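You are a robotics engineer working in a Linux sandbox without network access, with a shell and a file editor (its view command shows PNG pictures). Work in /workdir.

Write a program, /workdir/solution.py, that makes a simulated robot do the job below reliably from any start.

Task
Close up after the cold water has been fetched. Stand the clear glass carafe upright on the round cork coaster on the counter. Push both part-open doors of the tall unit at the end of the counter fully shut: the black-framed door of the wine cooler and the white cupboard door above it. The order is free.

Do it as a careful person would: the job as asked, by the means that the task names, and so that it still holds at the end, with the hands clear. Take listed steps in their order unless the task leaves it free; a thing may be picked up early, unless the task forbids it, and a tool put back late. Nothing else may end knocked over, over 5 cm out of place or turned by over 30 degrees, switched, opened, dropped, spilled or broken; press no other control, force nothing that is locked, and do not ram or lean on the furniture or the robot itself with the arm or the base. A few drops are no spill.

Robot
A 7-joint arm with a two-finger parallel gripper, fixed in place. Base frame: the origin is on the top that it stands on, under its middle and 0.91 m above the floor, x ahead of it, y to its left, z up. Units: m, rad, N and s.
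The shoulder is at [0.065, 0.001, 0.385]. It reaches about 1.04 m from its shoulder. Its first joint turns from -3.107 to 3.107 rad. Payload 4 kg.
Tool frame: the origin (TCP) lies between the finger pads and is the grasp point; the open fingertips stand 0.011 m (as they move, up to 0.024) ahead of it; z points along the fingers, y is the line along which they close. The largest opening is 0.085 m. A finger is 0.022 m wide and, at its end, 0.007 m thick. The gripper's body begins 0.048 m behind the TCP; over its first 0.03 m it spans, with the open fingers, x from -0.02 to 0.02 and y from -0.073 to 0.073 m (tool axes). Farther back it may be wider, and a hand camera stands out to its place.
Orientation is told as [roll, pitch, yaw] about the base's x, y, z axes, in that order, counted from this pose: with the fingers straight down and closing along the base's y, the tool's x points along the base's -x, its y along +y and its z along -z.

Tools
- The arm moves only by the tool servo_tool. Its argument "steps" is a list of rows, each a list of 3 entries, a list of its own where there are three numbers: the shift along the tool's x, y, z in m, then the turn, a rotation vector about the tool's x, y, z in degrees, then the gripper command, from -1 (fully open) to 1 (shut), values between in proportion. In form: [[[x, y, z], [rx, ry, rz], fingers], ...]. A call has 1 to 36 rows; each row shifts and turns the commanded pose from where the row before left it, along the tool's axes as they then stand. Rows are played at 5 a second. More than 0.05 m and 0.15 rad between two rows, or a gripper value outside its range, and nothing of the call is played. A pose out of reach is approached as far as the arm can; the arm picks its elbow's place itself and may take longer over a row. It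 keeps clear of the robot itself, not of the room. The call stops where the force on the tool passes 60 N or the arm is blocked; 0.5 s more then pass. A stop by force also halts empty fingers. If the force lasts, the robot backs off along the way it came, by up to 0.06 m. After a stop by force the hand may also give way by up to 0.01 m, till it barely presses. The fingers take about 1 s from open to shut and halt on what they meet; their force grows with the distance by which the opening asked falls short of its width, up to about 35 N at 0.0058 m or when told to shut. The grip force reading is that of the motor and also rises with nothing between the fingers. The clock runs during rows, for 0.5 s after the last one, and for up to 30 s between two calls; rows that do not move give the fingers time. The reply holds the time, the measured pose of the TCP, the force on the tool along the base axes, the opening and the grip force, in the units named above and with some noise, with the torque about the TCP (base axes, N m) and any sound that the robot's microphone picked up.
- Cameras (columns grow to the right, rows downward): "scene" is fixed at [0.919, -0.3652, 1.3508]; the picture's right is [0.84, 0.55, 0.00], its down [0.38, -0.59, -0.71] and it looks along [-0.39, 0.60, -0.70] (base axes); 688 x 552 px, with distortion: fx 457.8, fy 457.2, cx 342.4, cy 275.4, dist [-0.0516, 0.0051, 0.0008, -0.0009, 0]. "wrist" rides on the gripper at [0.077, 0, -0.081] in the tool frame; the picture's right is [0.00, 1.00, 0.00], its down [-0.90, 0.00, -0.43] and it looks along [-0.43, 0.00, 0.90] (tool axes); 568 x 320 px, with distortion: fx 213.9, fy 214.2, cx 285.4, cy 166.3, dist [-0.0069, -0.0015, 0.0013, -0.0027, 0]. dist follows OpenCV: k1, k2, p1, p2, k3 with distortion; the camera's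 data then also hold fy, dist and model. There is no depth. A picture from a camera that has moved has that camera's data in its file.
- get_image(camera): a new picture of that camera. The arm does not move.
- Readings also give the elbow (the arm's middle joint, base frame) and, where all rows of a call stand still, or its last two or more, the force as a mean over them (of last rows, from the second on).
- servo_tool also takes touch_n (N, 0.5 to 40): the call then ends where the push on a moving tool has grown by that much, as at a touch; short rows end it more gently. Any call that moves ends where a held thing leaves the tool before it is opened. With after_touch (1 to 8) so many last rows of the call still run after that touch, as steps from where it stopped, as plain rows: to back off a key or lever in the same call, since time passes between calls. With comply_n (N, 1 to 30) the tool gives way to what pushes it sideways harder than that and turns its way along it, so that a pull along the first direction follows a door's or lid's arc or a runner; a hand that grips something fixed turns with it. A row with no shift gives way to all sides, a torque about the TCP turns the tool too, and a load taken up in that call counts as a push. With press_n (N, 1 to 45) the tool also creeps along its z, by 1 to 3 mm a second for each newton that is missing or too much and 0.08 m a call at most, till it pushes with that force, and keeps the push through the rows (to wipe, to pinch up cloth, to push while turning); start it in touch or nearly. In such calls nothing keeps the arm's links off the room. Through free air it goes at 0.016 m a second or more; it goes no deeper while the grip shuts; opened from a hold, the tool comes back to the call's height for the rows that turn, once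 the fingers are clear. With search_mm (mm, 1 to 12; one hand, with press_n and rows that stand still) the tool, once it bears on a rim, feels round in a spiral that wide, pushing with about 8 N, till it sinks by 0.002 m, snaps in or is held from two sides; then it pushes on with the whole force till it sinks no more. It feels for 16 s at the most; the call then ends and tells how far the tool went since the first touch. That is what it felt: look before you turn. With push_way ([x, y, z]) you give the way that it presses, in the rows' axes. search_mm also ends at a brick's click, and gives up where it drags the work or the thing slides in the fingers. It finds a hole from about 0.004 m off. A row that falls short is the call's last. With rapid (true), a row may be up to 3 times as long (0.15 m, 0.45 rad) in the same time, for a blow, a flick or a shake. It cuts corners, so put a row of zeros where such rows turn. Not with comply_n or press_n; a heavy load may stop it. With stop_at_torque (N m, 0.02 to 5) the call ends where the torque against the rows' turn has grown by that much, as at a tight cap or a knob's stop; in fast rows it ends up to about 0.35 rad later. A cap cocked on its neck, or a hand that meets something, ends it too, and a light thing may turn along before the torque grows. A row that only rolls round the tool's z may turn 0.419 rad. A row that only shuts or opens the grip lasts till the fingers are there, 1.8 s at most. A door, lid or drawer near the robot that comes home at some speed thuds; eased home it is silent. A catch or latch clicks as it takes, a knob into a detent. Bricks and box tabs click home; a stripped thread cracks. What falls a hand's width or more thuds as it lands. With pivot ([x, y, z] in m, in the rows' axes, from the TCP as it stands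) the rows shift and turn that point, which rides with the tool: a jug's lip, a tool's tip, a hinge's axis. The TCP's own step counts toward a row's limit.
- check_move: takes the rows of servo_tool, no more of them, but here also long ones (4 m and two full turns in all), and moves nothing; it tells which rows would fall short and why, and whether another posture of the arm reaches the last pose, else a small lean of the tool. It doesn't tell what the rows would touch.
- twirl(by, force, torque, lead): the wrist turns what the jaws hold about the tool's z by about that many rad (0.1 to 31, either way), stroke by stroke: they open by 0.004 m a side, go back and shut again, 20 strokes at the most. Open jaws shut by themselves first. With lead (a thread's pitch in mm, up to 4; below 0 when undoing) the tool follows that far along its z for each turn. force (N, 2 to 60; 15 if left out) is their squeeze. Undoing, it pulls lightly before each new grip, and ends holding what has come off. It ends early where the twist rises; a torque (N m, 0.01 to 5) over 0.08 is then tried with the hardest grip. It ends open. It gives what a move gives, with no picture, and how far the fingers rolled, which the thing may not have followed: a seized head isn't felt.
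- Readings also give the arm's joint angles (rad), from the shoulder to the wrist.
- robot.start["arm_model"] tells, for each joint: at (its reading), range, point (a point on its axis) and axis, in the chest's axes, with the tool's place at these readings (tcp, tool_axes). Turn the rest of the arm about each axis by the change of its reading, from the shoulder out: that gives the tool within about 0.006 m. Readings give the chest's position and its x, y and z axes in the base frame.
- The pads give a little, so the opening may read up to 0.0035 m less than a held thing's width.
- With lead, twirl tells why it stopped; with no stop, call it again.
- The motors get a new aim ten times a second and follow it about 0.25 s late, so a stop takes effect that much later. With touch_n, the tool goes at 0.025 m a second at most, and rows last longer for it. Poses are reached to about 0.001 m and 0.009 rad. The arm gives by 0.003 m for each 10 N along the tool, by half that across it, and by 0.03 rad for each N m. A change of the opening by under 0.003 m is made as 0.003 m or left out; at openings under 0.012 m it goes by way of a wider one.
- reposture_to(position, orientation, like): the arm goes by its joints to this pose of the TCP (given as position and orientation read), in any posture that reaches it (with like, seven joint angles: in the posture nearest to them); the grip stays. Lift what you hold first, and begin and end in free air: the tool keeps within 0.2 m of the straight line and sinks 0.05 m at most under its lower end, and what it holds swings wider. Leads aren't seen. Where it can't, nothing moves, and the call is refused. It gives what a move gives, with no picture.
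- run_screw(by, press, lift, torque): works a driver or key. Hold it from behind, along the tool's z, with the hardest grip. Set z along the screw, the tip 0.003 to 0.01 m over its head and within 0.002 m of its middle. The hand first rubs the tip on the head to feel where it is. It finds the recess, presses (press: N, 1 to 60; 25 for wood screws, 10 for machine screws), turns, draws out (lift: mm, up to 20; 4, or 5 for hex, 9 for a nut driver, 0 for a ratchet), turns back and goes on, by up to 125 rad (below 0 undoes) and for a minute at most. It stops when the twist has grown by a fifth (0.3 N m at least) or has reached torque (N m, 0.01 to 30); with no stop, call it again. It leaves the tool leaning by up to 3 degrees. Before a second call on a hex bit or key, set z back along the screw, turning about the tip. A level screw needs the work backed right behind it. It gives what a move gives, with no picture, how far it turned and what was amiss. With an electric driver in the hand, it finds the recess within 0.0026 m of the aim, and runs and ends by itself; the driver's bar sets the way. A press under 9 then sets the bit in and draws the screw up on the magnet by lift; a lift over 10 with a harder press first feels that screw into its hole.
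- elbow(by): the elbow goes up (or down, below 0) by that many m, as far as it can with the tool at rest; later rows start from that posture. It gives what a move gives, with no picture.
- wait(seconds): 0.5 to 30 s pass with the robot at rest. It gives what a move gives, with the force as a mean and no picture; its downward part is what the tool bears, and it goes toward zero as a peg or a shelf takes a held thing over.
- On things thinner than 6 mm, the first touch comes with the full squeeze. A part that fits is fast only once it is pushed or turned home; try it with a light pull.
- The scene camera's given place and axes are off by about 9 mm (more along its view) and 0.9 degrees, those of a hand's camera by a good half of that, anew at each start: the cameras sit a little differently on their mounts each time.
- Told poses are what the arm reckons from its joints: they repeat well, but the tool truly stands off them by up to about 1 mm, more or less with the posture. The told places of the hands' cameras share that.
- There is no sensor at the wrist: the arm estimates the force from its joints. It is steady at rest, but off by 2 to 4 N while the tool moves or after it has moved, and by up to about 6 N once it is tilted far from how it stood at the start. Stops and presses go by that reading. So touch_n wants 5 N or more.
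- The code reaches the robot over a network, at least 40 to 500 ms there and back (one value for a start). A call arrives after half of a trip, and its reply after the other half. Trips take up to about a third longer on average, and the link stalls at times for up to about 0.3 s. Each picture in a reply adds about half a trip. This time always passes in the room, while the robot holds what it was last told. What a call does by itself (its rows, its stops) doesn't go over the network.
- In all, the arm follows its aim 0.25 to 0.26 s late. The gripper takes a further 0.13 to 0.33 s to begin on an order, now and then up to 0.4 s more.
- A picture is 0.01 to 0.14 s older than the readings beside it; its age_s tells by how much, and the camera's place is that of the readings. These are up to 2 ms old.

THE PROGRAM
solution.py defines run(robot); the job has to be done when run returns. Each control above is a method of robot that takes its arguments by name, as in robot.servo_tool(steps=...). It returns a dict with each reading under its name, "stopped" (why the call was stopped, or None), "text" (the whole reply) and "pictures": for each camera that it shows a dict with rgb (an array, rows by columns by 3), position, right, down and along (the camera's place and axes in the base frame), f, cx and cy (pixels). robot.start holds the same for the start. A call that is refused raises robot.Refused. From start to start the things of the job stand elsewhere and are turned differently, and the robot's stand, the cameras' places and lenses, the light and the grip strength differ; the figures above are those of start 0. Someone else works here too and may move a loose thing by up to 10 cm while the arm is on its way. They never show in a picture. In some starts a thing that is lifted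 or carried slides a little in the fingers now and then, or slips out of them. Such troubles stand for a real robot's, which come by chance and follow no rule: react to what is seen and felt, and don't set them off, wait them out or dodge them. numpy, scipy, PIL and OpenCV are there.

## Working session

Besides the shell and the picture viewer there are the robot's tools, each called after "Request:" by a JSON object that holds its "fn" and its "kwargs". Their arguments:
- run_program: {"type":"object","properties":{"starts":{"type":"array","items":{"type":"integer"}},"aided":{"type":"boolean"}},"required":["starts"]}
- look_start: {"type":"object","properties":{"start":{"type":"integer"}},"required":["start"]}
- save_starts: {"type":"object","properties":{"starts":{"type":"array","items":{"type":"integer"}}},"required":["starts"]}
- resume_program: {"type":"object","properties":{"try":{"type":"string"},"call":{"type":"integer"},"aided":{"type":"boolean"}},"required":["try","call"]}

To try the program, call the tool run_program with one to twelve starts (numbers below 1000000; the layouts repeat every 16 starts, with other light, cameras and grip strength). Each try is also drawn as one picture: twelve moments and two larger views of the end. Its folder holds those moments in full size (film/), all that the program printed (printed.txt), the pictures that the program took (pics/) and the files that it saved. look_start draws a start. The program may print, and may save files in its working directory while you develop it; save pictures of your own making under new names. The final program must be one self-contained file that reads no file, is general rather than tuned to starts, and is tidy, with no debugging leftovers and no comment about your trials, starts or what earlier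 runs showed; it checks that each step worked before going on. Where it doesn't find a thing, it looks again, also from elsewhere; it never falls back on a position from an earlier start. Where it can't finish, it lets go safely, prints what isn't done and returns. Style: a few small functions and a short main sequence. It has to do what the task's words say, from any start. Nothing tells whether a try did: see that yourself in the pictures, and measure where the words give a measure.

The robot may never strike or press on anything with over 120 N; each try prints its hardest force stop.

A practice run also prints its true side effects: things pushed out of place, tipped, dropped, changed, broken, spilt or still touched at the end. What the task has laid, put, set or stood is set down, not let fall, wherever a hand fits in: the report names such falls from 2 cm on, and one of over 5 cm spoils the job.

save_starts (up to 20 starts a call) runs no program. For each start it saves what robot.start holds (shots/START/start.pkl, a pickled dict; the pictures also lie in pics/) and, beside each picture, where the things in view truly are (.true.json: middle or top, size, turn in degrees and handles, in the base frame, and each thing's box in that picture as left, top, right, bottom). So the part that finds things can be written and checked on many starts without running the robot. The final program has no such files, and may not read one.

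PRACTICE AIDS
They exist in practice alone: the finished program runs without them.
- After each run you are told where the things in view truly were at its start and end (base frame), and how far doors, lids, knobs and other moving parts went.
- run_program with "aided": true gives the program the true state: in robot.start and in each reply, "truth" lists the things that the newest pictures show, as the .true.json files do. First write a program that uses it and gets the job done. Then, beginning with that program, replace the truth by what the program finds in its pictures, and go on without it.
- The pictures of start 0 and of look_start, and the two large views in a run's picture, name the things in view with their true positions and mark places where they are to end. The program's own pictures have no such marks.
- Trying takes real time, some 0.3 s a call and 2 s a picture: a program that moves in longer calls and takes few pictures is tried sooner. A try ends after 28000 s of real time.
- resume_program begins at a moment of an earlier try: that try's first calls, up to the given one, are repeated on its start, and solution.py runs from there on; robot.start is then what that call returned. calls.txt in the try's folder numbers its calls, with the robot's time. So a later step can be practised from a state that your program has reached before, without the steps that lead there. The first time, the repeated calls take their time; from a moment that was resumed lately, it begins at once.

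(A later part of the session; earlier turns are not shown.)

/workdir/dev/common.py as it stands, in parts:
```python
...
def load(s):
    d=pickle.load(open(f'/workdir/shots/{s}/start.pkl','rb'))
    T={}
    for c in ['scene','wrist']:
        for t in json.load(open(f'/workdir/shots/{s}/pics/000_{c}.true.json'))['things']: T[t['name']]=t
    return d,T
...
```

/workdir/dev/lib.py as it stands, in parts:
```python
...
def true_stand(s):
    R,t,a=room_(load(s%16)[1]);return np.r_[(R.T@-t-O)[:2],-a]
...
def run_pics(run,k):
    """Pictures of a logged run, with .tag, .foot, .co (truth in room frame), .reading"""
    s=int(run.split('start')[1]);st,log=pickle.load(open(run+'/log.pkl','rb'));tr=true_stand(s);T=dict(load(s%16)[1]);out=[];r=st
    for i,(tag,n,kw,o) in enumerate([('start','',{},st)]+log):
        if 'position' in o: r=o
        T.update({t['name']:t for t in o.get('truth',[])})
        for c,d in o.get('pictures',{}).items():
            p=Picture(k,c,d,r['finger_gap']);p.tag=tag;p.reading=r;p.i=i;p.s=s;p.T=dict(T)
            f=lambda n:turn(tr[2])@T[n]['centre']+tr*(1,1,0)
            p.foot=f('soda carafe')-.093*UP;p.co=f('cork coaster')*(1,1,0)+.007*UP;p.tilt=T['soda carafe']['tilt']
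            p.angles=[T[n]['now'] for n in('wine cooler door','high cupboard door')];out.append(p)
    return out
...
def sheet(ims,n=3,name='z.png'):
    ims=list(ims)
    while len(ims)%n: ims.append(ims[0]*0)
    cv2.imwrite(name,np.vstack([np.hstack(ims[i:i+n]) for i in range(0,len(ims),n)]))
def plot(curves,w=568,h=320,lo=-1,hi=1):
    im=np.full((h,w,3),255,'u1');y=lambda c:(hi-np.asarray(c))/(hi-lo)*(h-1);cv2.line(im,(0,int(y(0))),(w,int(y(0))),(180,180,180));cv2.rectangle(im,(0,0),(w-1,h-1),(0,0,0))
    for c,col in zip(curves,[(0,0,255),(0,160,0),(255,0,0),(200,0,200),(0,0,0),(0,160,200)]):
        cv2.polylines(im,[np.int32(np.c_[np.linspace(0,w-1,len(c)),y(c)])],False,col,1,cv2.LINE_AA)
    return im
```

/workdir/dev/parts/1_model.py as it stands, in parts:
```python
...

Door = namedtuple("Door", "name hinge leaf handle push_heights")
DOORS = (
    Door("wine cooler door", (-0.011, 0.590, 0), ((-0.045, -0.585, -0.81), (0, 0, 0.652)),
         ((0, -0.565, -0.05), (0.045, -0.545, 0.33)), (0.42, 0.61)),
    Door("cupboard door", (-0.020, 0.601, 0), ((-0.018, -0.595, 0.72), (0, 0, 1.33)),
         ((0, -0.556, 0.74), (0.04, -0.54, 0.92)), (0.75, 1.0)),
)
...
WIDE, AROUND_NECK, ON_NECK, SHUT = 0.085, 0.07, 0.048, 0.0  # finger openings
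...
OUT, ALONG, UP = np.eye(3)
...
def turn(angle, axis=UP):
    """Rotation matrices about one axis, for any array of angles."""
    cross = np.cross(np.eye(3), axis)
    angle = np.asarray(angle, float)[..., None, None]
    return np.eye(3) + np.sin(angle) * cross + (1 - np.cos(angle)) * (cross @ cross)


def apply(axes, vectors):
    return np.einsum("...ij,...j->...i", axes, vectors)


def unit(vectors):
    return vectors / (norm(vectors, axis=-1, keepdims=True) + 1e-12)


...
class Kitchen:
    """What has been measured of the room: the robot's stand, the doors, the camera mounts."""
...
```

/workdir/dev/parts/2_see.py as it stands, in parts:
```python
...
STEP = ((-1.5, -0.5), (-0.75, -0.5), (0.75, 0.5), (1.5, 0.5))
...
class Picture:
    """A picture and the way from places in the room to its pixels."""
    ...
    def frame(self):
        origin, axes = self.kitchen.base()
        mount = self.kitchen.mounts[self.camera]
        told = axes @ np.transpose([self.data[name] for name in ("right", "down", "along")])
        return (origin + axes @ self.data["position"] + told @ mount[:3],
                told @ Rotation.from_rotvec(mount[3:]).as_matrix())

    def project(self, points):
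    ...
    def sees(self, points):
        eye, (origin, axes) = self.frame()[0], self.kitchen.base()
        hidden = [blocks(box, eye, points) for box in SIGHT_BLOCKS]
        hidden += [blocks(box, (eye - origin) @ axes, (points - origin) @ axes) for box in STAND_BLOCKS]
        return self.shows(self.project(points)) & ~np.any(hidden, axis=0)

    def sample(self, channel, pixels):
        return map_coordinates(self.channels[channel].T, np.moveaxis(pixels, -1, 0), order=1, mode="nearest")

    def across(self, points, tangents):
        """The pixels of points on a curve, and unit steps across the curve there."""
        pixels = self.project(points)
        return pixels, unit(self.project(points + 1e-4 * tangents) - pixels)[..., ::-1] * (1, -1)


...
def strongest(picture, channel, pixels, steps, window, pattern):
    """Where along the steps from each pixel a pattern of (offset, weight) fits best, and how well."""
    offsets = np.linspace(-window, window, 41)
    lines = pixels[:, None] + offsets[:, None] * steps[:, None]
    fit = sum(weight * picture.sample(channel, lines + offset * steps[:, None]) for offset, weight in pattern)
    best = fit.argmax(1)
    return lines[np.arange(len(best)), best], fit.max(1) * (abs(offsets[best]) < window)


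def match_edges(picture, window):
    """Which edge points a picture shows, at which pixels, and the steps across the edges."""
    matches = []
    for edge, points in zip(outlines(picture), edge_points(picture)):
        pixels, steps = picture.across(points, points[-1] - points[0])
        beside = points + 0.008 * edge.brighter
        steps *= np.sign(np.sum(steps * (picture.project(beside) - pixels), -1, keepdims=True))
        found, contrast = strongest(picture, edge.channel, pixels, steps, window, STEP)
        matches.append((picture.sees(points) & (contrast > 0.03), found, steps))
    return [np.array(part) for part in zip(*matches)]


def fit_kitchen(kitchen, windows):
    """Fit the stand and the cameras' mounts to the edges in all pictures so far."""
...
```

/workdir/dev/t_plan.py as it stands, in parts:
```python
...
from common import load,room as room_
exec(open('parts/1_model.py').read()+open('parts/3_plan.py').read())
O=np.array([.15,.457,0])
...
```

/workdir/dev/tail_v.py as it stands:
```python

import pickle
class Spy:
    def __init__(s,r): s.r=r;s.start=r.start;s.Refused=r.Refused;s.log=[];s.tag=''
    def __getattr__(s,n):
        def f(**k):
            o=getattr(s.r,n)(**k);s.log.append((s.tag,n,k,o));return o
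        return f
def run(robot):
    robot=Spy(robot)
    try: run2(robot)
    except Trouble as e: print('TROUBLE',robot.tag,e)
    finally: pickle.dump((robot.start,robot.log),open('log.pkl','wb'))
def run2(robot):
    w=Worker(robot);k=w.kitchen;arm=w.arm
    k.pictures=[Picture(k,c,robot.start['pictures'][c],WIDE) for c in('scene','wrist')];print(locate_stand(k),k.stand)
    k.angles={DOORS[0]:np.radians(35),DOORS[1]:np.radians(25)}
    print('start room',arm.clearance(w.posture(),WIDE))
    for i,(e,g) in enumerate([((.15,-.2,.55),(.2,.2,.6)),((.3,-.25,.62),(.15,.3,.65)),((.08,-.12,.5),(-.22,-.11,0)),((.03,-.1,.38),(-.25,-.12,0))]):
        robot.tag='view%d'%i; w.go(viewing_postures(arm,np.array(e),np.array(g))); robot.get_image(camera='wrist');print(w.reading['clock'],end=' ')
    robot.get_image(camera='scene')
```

View /workdir/dev/z.png

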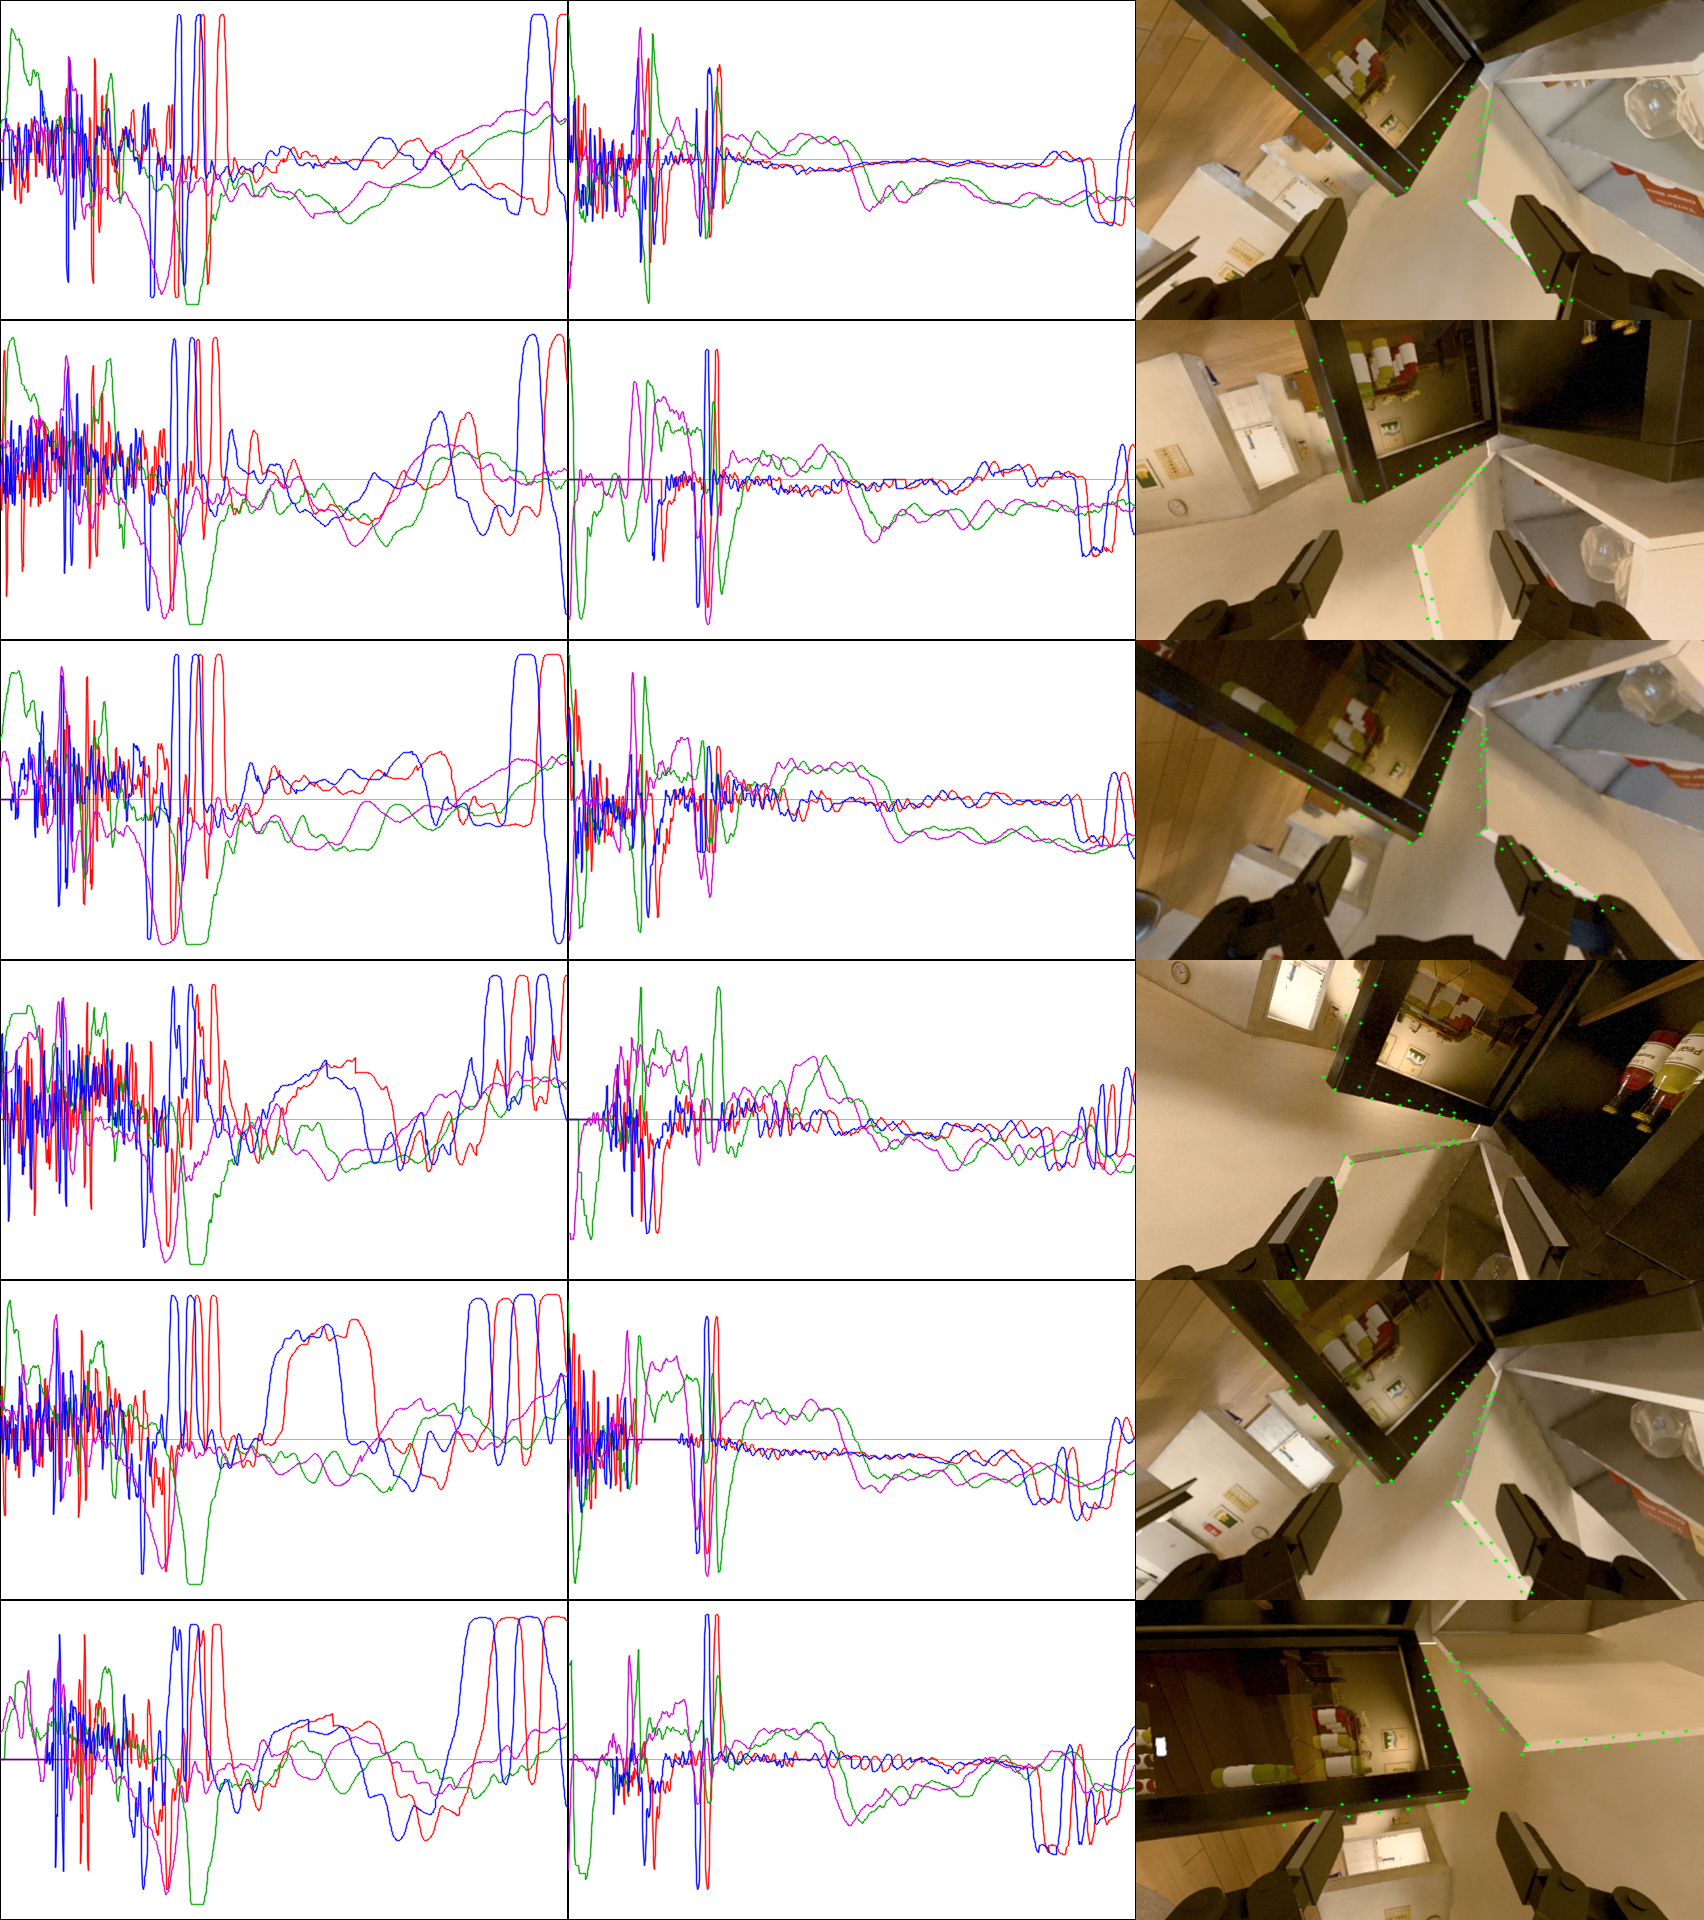

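```bash
cd /workdir/dev; rm -f z.png; cat >> parts/2_see.py <<'E'


def door_scores(picture, door, angles):
    """How well the edges that meet at a door's free corner fit a picture, for each angle."""
    (inner, free, low), (outer, _, high) = door.leaf
    corner, far = (high, high - 0.4) if low < 0 else (low, low + 0.25)
    scores = 0
    for face in (inner, outer):
        for end in ((face, free, far), (face, free / 3, corner)):
            points = door.hinge + np.linspace((face, free, corner), end, 30) @ turn(-angles)
            pixels, steps = picture.across(points, points[:, -1:] - points[:, :1])
            contrast = picture.match("light", pixels, steps, STEP) * picture.sees(points)
            scores += maximum_filter(np.tanh(contrast / 0.02).mean(1) ** 2, 11)
    return scores
E
python3 - <<'E'
p='parts/2_see.py';s=open(p).read()
s=s.replace('''    def across(self, points''','''    def match(self, channel, pixels, steps, pattern):
        """How well a pattern of (offset, weight), laid along the steps, fits at each pixel."""
        return sum(weight * self.sample(channel, pixels + offset * steps) for offset, weight in pattern)

    def across(self, points''')
s=s.replace('''    fit = sum(weight * picture.sample(channel, lines + offset * steps[:, None]) for offset, weight in pattern)
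''','''    fit = picture.match(channel, lines, steps[:, None], pattern)
''').replace('a pattern of (offset, weight) fits best','a pattern fits best')
open(p,'w').write(s)
E
cat > t_door.py <<'E'
from lib import *
runs=sorted(glob.glob('../runs/014_*'));ims=[]
A=np.arange(0,1.4,.002)
def rep(S):
    b=S.argmax();return '%.1f %.2f %.2f |'%(np.degrees(A[b]),S[b],S[abs(A-A[b])>.09].max())
for i,r in enumerate(runs):
    k=Kitchen();P=run_pics(r,k);k.stand=true_stand(P[0].s);k.pictures=P;n=fit_kitchen(k,(12,6,3));o=[]
    for j,door in enumerate(DOORS):
        C=[door_scores(p,door,A) for p in (P[0],P[2],P[3])];ims.append(plot(C,800,260,0,4));o+=[rep(C[0]+C[1]),rep(C[0]+C[2])]
    print(P[0].s,*o)
sheet(ims,2)
F={**pickle.load(open('coarse0.pkl','rb')),**pickle.load(open('coarse48.pkl','rb'))}
for s in range(0,96,3):
    d,T=load(s);k=Kitchen();k.stand,k.mounts=F[s];p=Picture(k,'scene',d['pictures']['scene'],WIDE)
    print(s,*[rep(door_scores(p,door,A)) for door in DOORS])
E
OMP_NUM_THREADS=1 python3 t_door.py
```

```text
22 35.3 4.87 4.16 | 34.0 4.67 4.42 | 23.7 4.15 3.86 | 24.4 4.74 2.82 |
30 17.9 4.39 3.59 | 17.8 5.10 3.22 | 24.1 5.29 3.20 | 24.1 5.54 3.93 |
31 35.2 5.58 3.59 | 35.1 4.51 4.35 | 24.1 4.42 4.14 | 0.6 5.79 5.40 |
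45 16.0 2.96 2.77 | 17.2 3.57 3.26 | 26.6 4.55 3.31 | 25.8 6.54 3.22 |
55 34.6 5.36 3.46 | 34.7 4.55 3.65 | 24.8 4.59 3.15 | 24.8 5.95 4.45 |
69 35.2 3.47 2.44 | 35.2 3.52 2.28 | 24.2 3.23 2.17 | 21.9 4.74 2.47 |
0 34.8 3.26 1.98 | 50.0 3.98 3.64 |
3 35.9 3.14 2.07 | 47.3 3.26 3.08 |
6 35.1 3.59 2.73 | 39.1 3.47 3.16 |
9 17.0 2.76 2.67 | 24.3 3.25 1.96 |
12 34.8 2.96 2.11 | 47.7 3.38 3.24 |
15 35.0 3.46 2.18 | 25.2 3.56 3.44 |
18 23.9 2.64 2.29 | 24.1 3.99 2.26 |
21 35.4 3.78 2.09 | 26.2 3.34 2.98 |
24 35.5 3.75 2.22 | 26.0 3.05 2.77 |
27 66.1 2.82 2.21 | 25.6 4.00 3.63 |
30 17.8 3.86 1.92 | 24.2 3.63 2.28 |
33 35.0 3.62 2.05 | 25.3 3.72 3.70 |
36 23.0 3.38 2.44 | 23.8 3.78 2.11 |
39 34.8 3.06 2.12 | 47.4 3.37 3.22 |
42 35.0 3.08 2.23 | 46.9 3.48 3.22 |
45 8.5 2.37 2.22 | 25.0 4.00 2.93 |
48 24.5 3.22 2.63 | 23.8 3.83 2.71 |
51 34.8 3.13 2.13 | 25.0 4.00 3.56 |
54 60.5 3.07 2.83 | 60.2 3.93 3.86 |
57 15.1 2.37 2.20 | 23.8 3.72 2.11 |
60 34.8 3.19 1.73 | 49.3 3.98 3.40 |
63 35.6 3.33 2.27 | 27.2 3.21 3.15 |
66 35.0 3.43 2.04 | 25.0 3.79 3.70 |
69 35.1 3.68 2.30 | 41.4 3.40 3.32 |
72 24.2 2.73 2.48 | 23.9 4.00 2.33 |
75 35.3 2.48 2.00 | 51.6 3.98 3.50 |
78 24.2 2.72 2.43 | 23.8 3.95 2.19 |
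81 35.3 3.71 2.07 | 49.3 3.59 3.23 |
84 35.5 3.32 2.60 | 24.4 4.00 3.31 |
87 35.3 3.71 1.96 | 25.6 3.37 3.25 |
90 15.2 3.25 2.70 | 24.1 3.47 2.06 |
93 35.2 3.67 2.71 | 26.2 3.24 3.20 |
```

View /workdir/dev/z.png

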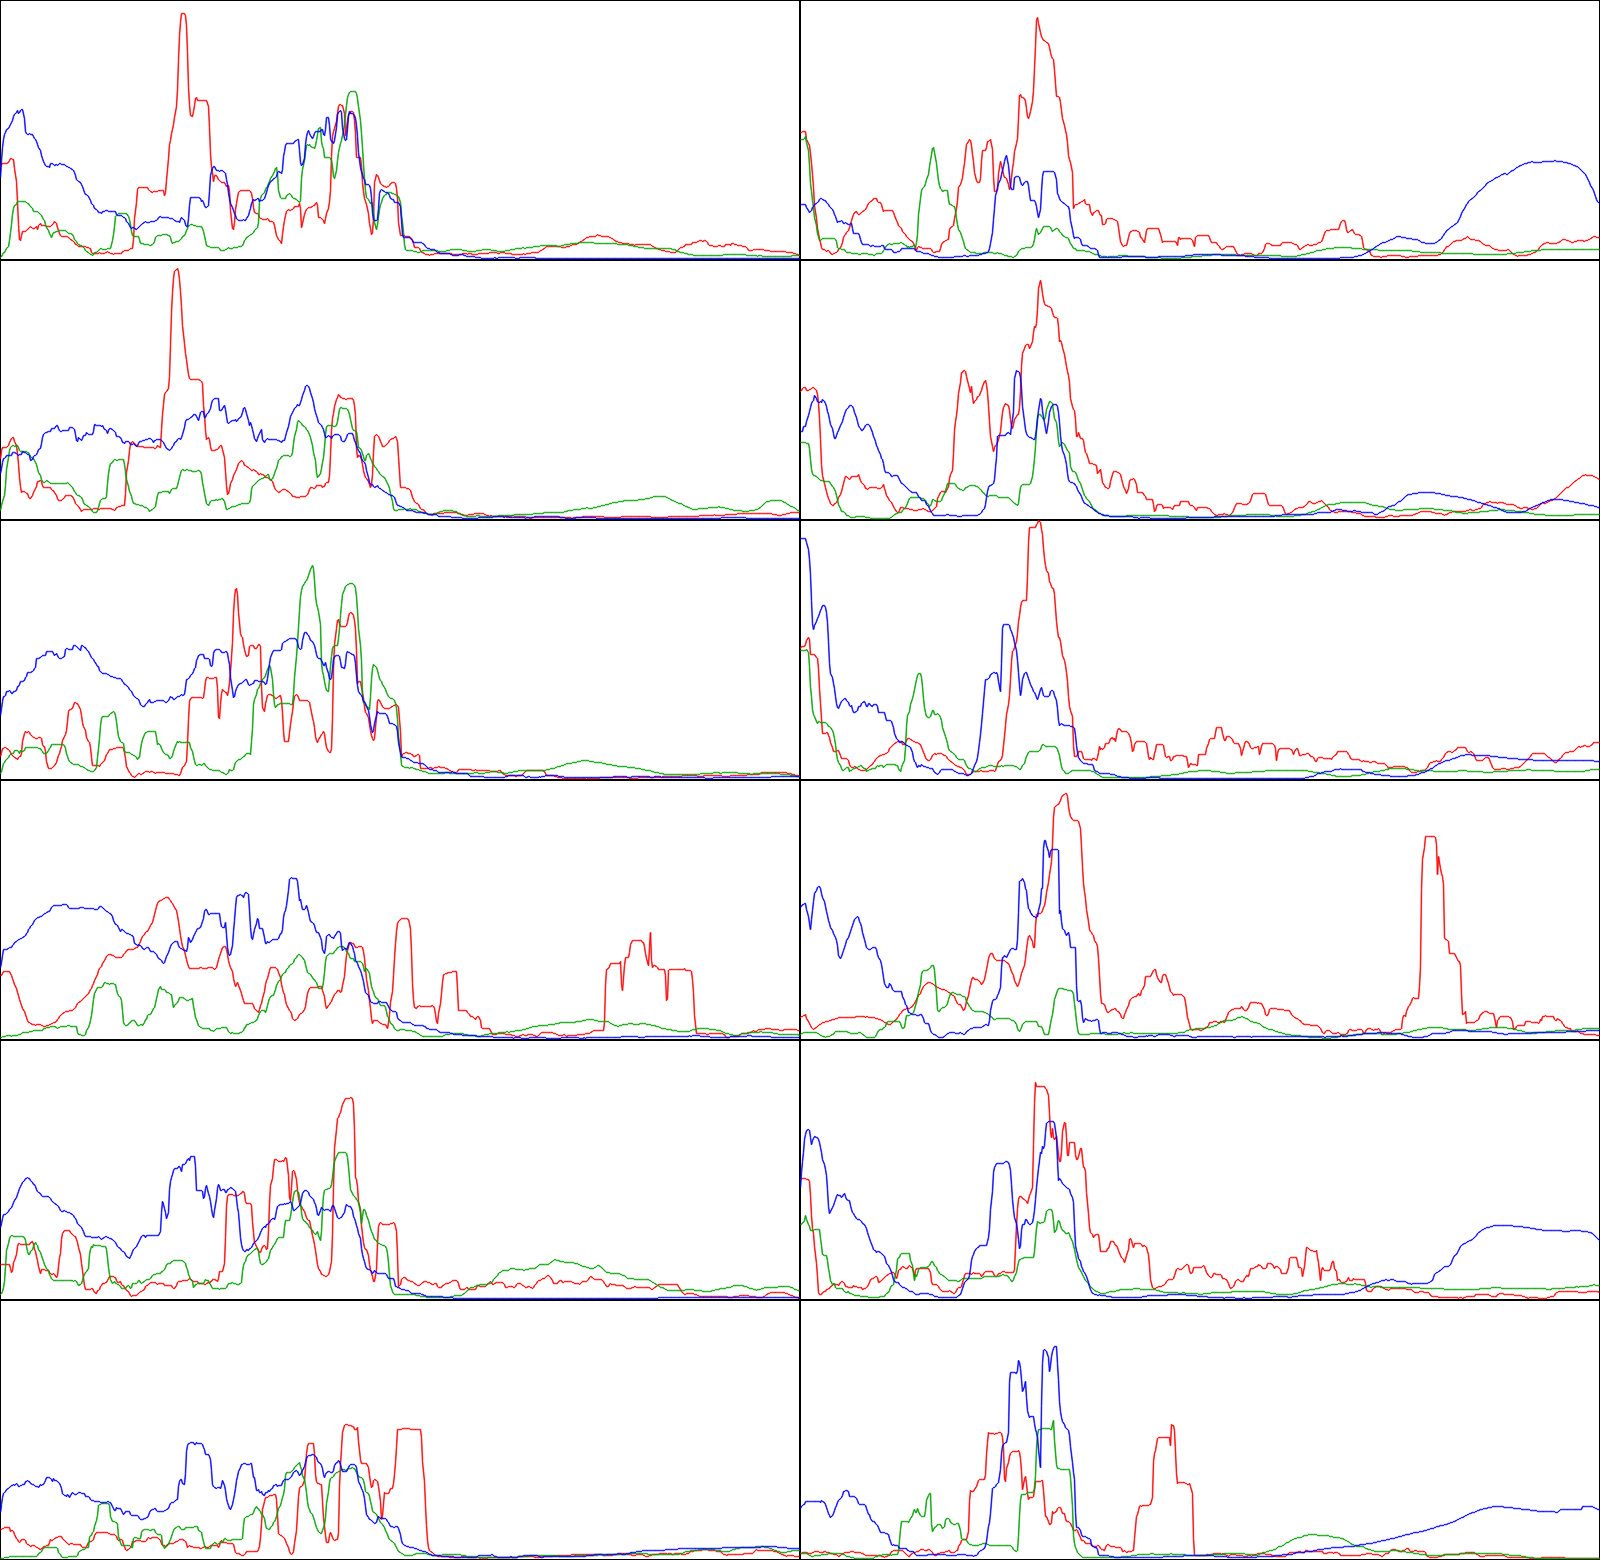

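```bash
cd /workdir/dev; rm -f z.png; 
python3 - <<'E'
p='parts/2_see.py';s=open(p).read()
s=s[:s.index('def door_scores')]+'''def door_scores(picture, door, angles):
    """How clearly the outline round a door's free corner stands out in a picture, for each angle."""
    (inner, free, low), (outer, _, high) = door.leaf
    corner, beyond = (high, UP) if low < 0 else (low, -UP)
    eyes = apply(turn(-angles), picture.frame()[0] - door.hinge) - (0, free, corner)
    scores = []
    for along, outward in ((-0.25 * beyond, -ALONG), (0.4 * ALONG, beyond)):
        faces = np.where((eyes @ OUT > 0) == (eyes @ outward > 0), inner, outer)
        line = (0, free, corner) + np.outer(np.linspace(0, 1, 30), along) + faces[:, None, None] * OUT
        points, tangents, outwards = (np.atleast_2d(local) @ turn(-angles) for local in (line, along, outward))
        pixels, steps = picture.across(door.hinge + points, tangents, outwards)
        contrast = door.shade * picture.match("light", pixels, 2 * steps, STEP)
        scores.append(np.mean(np.tanh(contrast / 0.2) * picture.sees(door.hinge + points), axis=1))
    return maximum_filter(scores, (1, 9))
'''
s=s.replace('''    def across(self, points, tangents):
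        """The pixels of points on a curve, and unit steps across the curve there."""
        pixels = self.project(points)
        return pixels, unit(self.project(points + 1e-4 * tangents) - pixels)[..., ::-1] * (1, -1)
''','''    def across(self, points, tangents, sides):
        """The pixels of points on a curve, and unit steps across the curve towards one side."""
        pixels = self.project(points)
        along, aside = (self.project(points + 1e-4 * way) - pixels for way in (tangents, sides))
        steps = unit(along)[..., ::-1] * (1, -1)
        return pixels, steps * np.sign(np.sum(steps * aside, -1, keepdims=True))
''')
s=s.replace('''points[-1] - points[0])
        beside = points + 0.008 * edge.brighter
        steps *= np.sign(np.sum(steps * (picture.project(beside) - pixels), -1, keepdims=True))
''','''points[-1] - points[0], edge.brighter)
''')
open(p,'w').write(s)
p='parts/1_model.py';s=open(p).read()
s=s.replace('"name hinge leaf handle push_heights"','"name hinge leaf handle push_heights shade"').replace('(0.42, 0.61)),','(0.42, 0.61), 1),').replace('(0.75, 1.0)),','(0.75, 1.0), -1),')
open(p,'w').write(s)
E
cat > t_door.py <<'E'
from lib import *
runs=sorted(glob.glob('../runs/014_*'));ims=[]
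A=np.arange(0,1.4,.002)
def rep(S):
    S=S.sum(0);b=S.argmax();return '%.1f %.2f %.2f |'%(np.degrees(A[b]),S[b],S[abs(A-A[b])>.09].max())
for i,r in enumerate(runs):
    k=Kitchen();P=run_pics(r,k);k.stand=true_stand(P[0].s);k.pictures=P;n=fit_kitchen(k,(12,6,3));o=[]
    for j,door in enumerate(DOORS):
        C=[door_scores(p,door,A) for p in P];ims.append(plot([*C[0],*C[2]],800,260,-1,1));o+=[rep(C[2]),rep(C[0]+C[2]),rep(sum(C)-C[3])]
    print(P[0].s,*o)
sheet(ims,2)
F={**pickle.load(open('coarse0.pkl','rb')),**pickle.load(open('coarse48.pkl','rb'))}
for s in range(0,96):
    d,T=load(s);k=Kitchen();k.stand,k.mounts=F[s];p=Picture(k,'scene',d['pictures']['scene'],WIDE)
    print(s,*[rep(door_scores(p,door,A)) for door in DOORS],end='\n' if s%2 else '    ')
E
OMP_NUM_THREADS=1 python3 t_door.py
```

```text
22 34.5 1.77 0.30 | 34.6 3.10 0.97 | 34.6 4.42 1.65 | 0.3 0.75 0.37 | 24.5 2.09 0.61 | 24.5 3.98 1.10 |
30 33.9 1.65 0.41 | 34.4 2.76 0.94 | 34.4 3.87 1.71 | 24.2 0.78 0.62 | 24.5 2.64 0.48 | 24.5 4.49 0.95 |
31 34.0 1.74 0.44 | 34.4 3.34 1.15 | 34.4 4.95 1.53 | 0.3 0.77 0.35 | 24.2 1.89 0.59 | 24.2 3.55 0.83 |
45 33.9 1.48 0.56 | 63.5 2.00 1.23 | 63.5 3.65 1.72 | 55.1 0.35 0.31 | 26.5 1.91 1.36 | 26.4 3.75 2.43 |
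55 33.7 1.68 0.56 | 34.1 3.54 1.04 | 34.1 5.41 1.40 | 0.0 0.65 0.56 | 23.9 2.50 0.82 | 23.9 4.45 1.70 |
69 34.4 1.51 0.57 | 34.3 1.61 0.75 | 34.0 1.70 1.31 | 23.9 0.73 0.39 | 37.4 0.97 0.74 | 37.4 1.99 1.62 |
0 49.7 1.82 0.84 | 24.2 1.88 0.90 |    1 61.0 1.87 0.90 | 24.2 1.91 1.07 |
2 58.4 1.85 0.84 | 24.2 1.86 0.90 |    3 46.8 1.84 0.72 | 25.1 1.92 1.23 |
4 30.6 1.07 0.72 | 24.3 1.52 0.47 |    5 56.7 1.94 0.53 | 24.5 1.90 1.09 |
6 39.3 1.91 0.81 | 24.2 1.86 0.86 |    7 48.4 1.90 1.09 | 24.5 1.86 1.12 |
8 58.3 1.77 0.84 | 24.2 1.88 0.87 |    9 34.5 1.03 0.86 | 24.5 1.59 0.47 |
10 62.9 1.75 1.18 | 25.6 1.91 0.83 |    11 57.5 1.89 0.74 | 23.7 1.72 1.20 |
12 46.9 1.78 0.71 | 24.2 1.94 1.07 |    13 34.5 1.59 0.56 | 24.6 1.98 0.70 |
14 47.7 1.91 0.90 | 24.3 1.82 1.06 |    15 46.1 1.83 0.70 | 24.2 1.86 0.79 |
16 46.2 1.83 0.68 | 24.9 1.91 1.19 |    17 48.2 1.79 0.75 | 24.3 1.91 1.14 |
18 34.5 1.79 0.56 | 24.6 1.81 0.56 |    19 45.3 1.86 0.98 | 24.5 1.91 1.17 |
20 60.6 1.85 0.97 | 24.4 1.90 1.38 |    21 40.5 1.77 0.84 | 24.5 1.94 0.81 |
22 33.9 1.32 0.73 | 23.8 1.86 0.70 |    23 52.4 1.78 0.80 | 24.2 1.89 1.10 |
24 40.5 1.63 0.81 | 25.1 1.94 0.97 |    25 34.5 1.48 1.07 | 24.9 1.81 0.72 |
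26 45.5 1.52 0.61 | 25.7 1.92 0.85 |    27 64.9 1.90 0.98 | 24.6 1.88 1.46 |
28 53.5 1.81 0.61 | 24.4 1.91 1.06 |    29 51.0 1.91 0.82 | 24.4 1.85 1.26 |
30 34.5 1.11 0.77 | 24.6 1.85 0.54 |    31 34.4 1.60 1.07 | 24.5 1.66 0.40 |
32 62.6 1.83 0.96 | 24.3 1.92 0.97 |    33 47.9 1.83 0.87 | 24.3 1.87 0.87 |
34 46.4 1.79 1.08 | 24.3 1.91 1.03 |    35 30.4 0.99 0.70 | 24.6 1.75 0.49 |
36 34.4 1.79 0.70 | 24.4 1.81 0.94 |    37 48.0 1.91 0.96 | 24.3 1.91 1.46 |
38 40.3 1.68 0.88 | 25.7 1.95 1.13 |    39 46.4 1.87 0.86 | 24.4 1.94 1.39 |
40 49.5 1.89 0.58 | 24.3 1.88 1.16 |    41 61.2 1.93 1.19 | 25.4 1.79 1.69 |
42 46.1 1.73 0.56 | 24.2 1.90 0.96 |    43 52.6 1.82 0.63 | 24.4 1.90 1.06 |
44 38.7 1.86 0.85 | 24.9 1.84 0.82 |    45 62.9 1.84 1.21 | 24.5 1.93 1.09 |
46 30.7 0.94 0.79 | 24.4 1.42 0.58 |    47 44.8 1.78 0.84 | 24.3 1.87 1.03 |
48 34.4 1.76 0.67 | 24.5 1.92 0.58 |    49 35.0 1.65 0.89 | 24.9 1.97 0.71 |
50 38.6 1.76 0.82 | 24.4 1.88 0.82 |    51 49.2 1.86 0.83 | 24.2 1.90 0.97 |
52 34.5 1.03 0.76 | 24.5 1.87 0.86 |    53 63.4 1.64 1.08 | 25.4 1.88 1.23 |
54 59.6 1.75 0.95 | 26.1 1.81 1.51 |    55 34.4 1.87 0.89 | 24.4 1.97 0.85 |
56 49.2 1.78 0.93 | 24.2 1.92 0.99 |    57 34.5 1.05 0.71 | 24.2 1.79 0.81 |
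58 34.5 1.31 0.84 | 24.4 1.81 0.82 |    59 59.0 1.86 0.68 | 24.5 1.85 1.23 |
60 49.6 1.73 1.01 | 24.2 1.84 0.84 |    61 40.8 1.89 0.96 | 24.2 1.92 1.19 |
62 34.4 0.92 0.80 | 24.5 1.86 0.83 |    63 45.6 1.84 1.02 | 25.2 1.91 1.18 |
64 45.0 1.81 1.14 | 24.2 1.88 0.85 |    65 44.7 1.72 1.13 | 24.8 1.86 0.79 |
66 47.7 1.82 0.93 | 24.1 1.94 1.26 |    67 57.2 1.60 1.10 | 27.2 1.81 1.35 |
68 50.1 1.86 0.90 | 24.2 1.90 0.98 |    69 40.6 1.88 0.85 | 24.2 1.86 0.88 |
70 34.5 1.73 0.49 | 23.9 1.66 0.80 |    71 60.6 1.83 0.92 | 24.1 1.92 1.08 |
72 34.5 1.74 0.87 | 24.5 1.89 0.61 |    73 34.3 1.61 0.72 | 25.4 1.04 0.67 |
74 33.7 1.20 0.91 | 24.4 1.41 0.44 |    75 51.5 1.85 0.84 | 24.3 1.88 1.17 |
76 41.9 1.79 0.88 | 24.8 1.89 0.73 |    77 56.7 1.83 0.85 | 25.3 1.73 1.43 |
78 34.1 1.79 0.48 | 24.4 1.89 0.67 |    79 55.7 1.86 0.99 | 24.3 1.92 1.17 |
80 34.5 1.72 0.67 | 24.5 1.72 0.42 |    81 48.5 1.84 0.89 | 24.4 1.87 1.16 |
82 41.9 1.76 1.22 | 24.2 1.92 0.77 |    83 48.2 1.89 0.98 | 24.5 1.73 0.73 |
84 34.7 1.46 0.53 | 25.0 1.87 0.55 |    85 61.8 1.51 1.22 | 24.8 1.91 0.86 |
86 44.3 1.80 0.82 | 24.3 1.77 0.61 |    87 38.8 1.87 0.68 | 24.5 1.93 1.27 |
88 43.4 1.52 0.65 | 25.8 1.86 0.89 |    89 60.5 1.82 0.92 | 24.2 1.91 1.12 |
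90 30.6 0.87 0.79 | 24.4 1.57 0.41 |    91 51.8 1.86 0.50 | 24.2 1.90 1.21 |
92 51.1 1.73 0.82 | 24.3 1.92 1.05 |    93 42.5 1.87 1.26 | 24.4 1.91 1.07 |
94 33.8 1.20 0.80 | 24.5 1.52 0.39 |    95 34.6 1.71 1.07 | 24.4 1.95 0.57 |
```

View /workdir/dev/z.png

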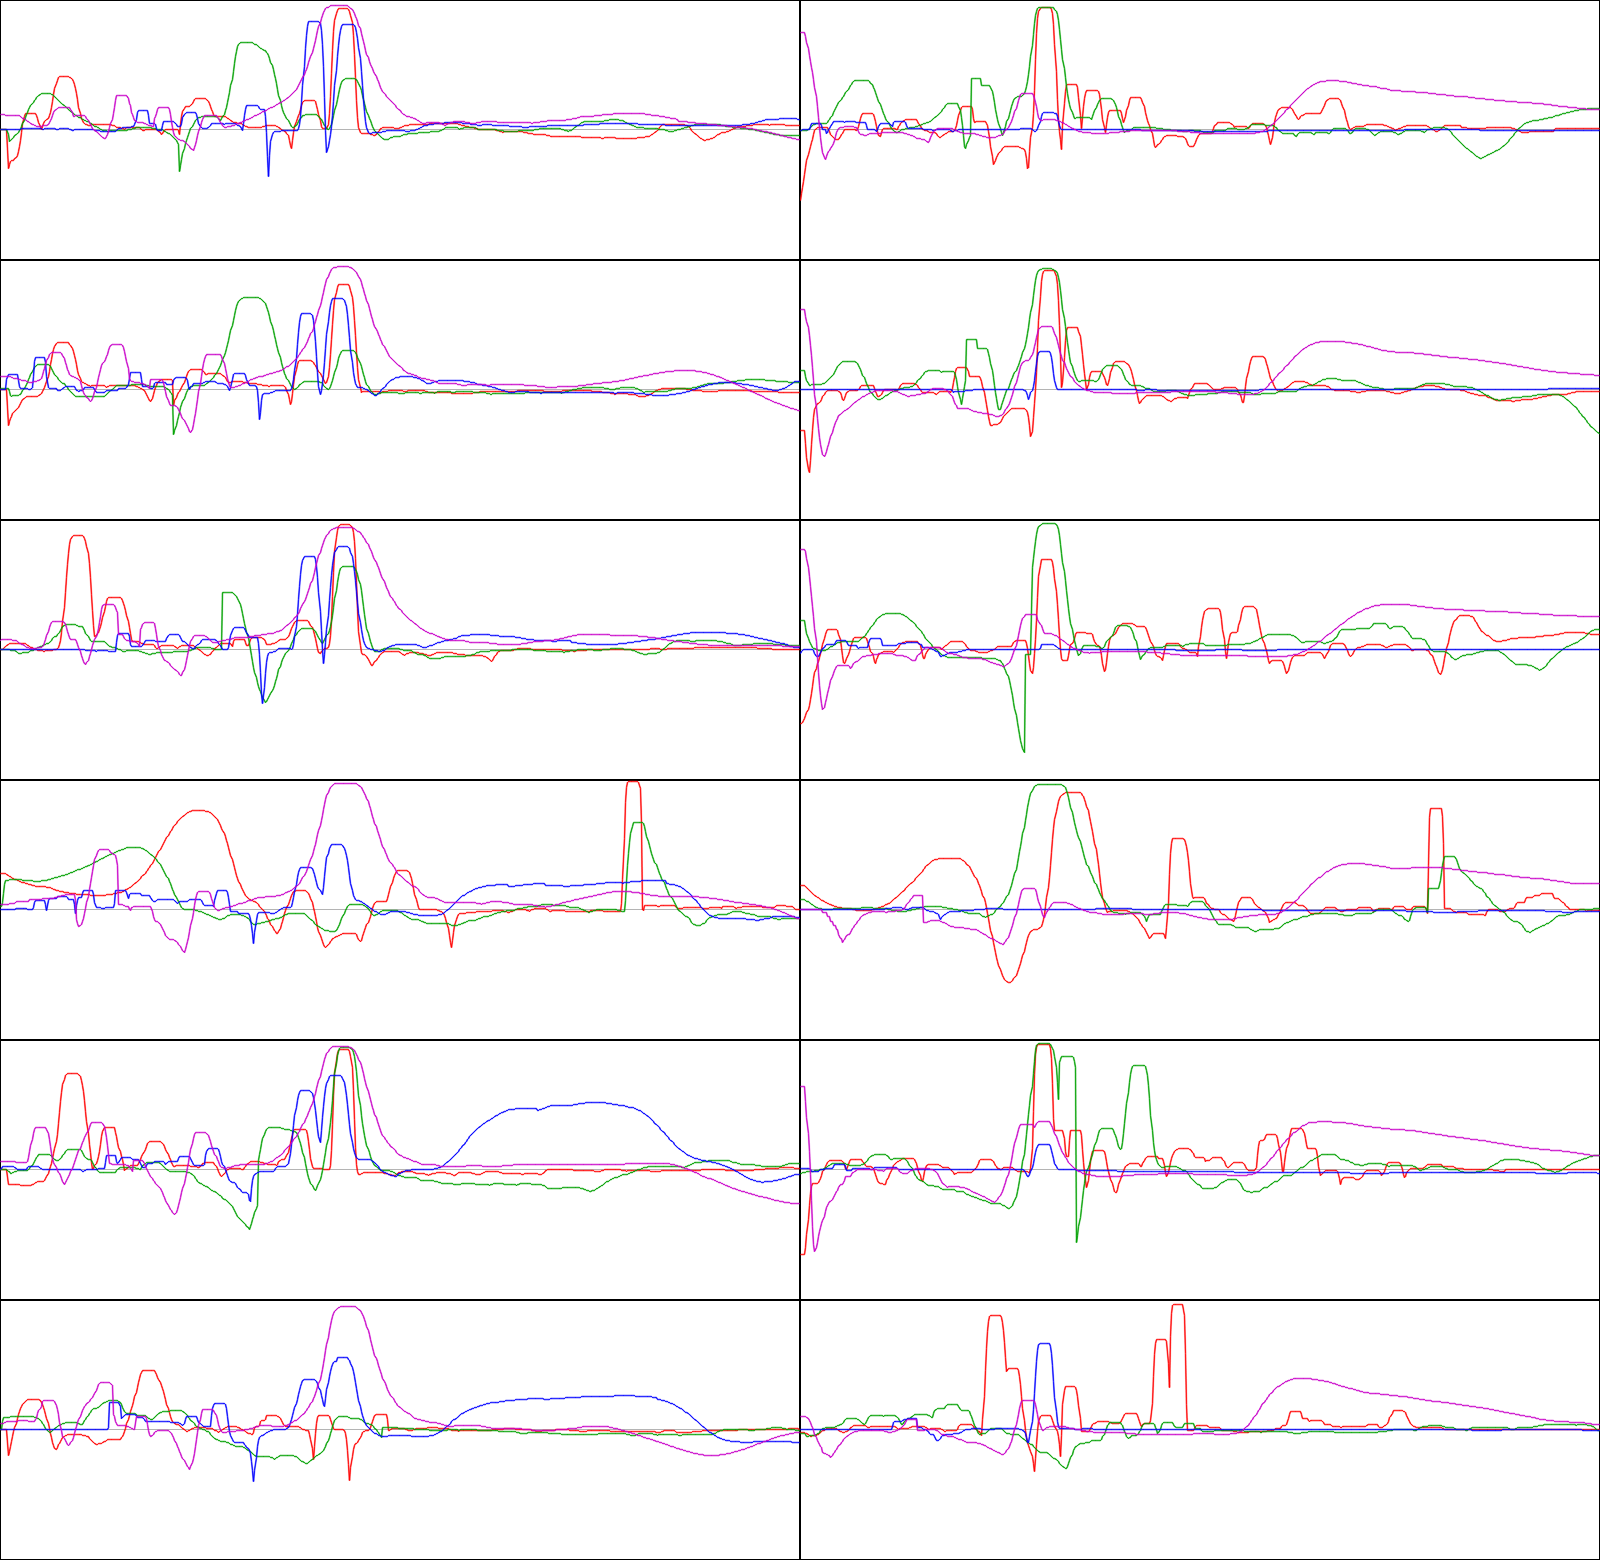

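```bash
cd /workdir/dev; python3 - <<'E'
s=open('tail_v.py').read()
s=s.replace("[((.15,-.2,.55),(.2,.2,.6)),((.3,-.25,.62),(.15,.3,.65)),((.08,-.12,.5),(-.22,-.11,0)),((.03,-.1,.38),(-.25,-.12,0))]","[((.1,-.22,.95),(.2,.1,.68)),((.2,-.25,1.02),(.2,.1,.68)),((.12,-.3,.8),(.2,.1,.68)),((.05,-.12,.46),(-.27,-.11,0.05)),((.0,-.1,.34),(-.3,-.12,0.07))]")
open('tail_v.py','w').write(s)
E
cat parts/*.py tail_v.py > ../solution.py
```

```text
(no output)
```

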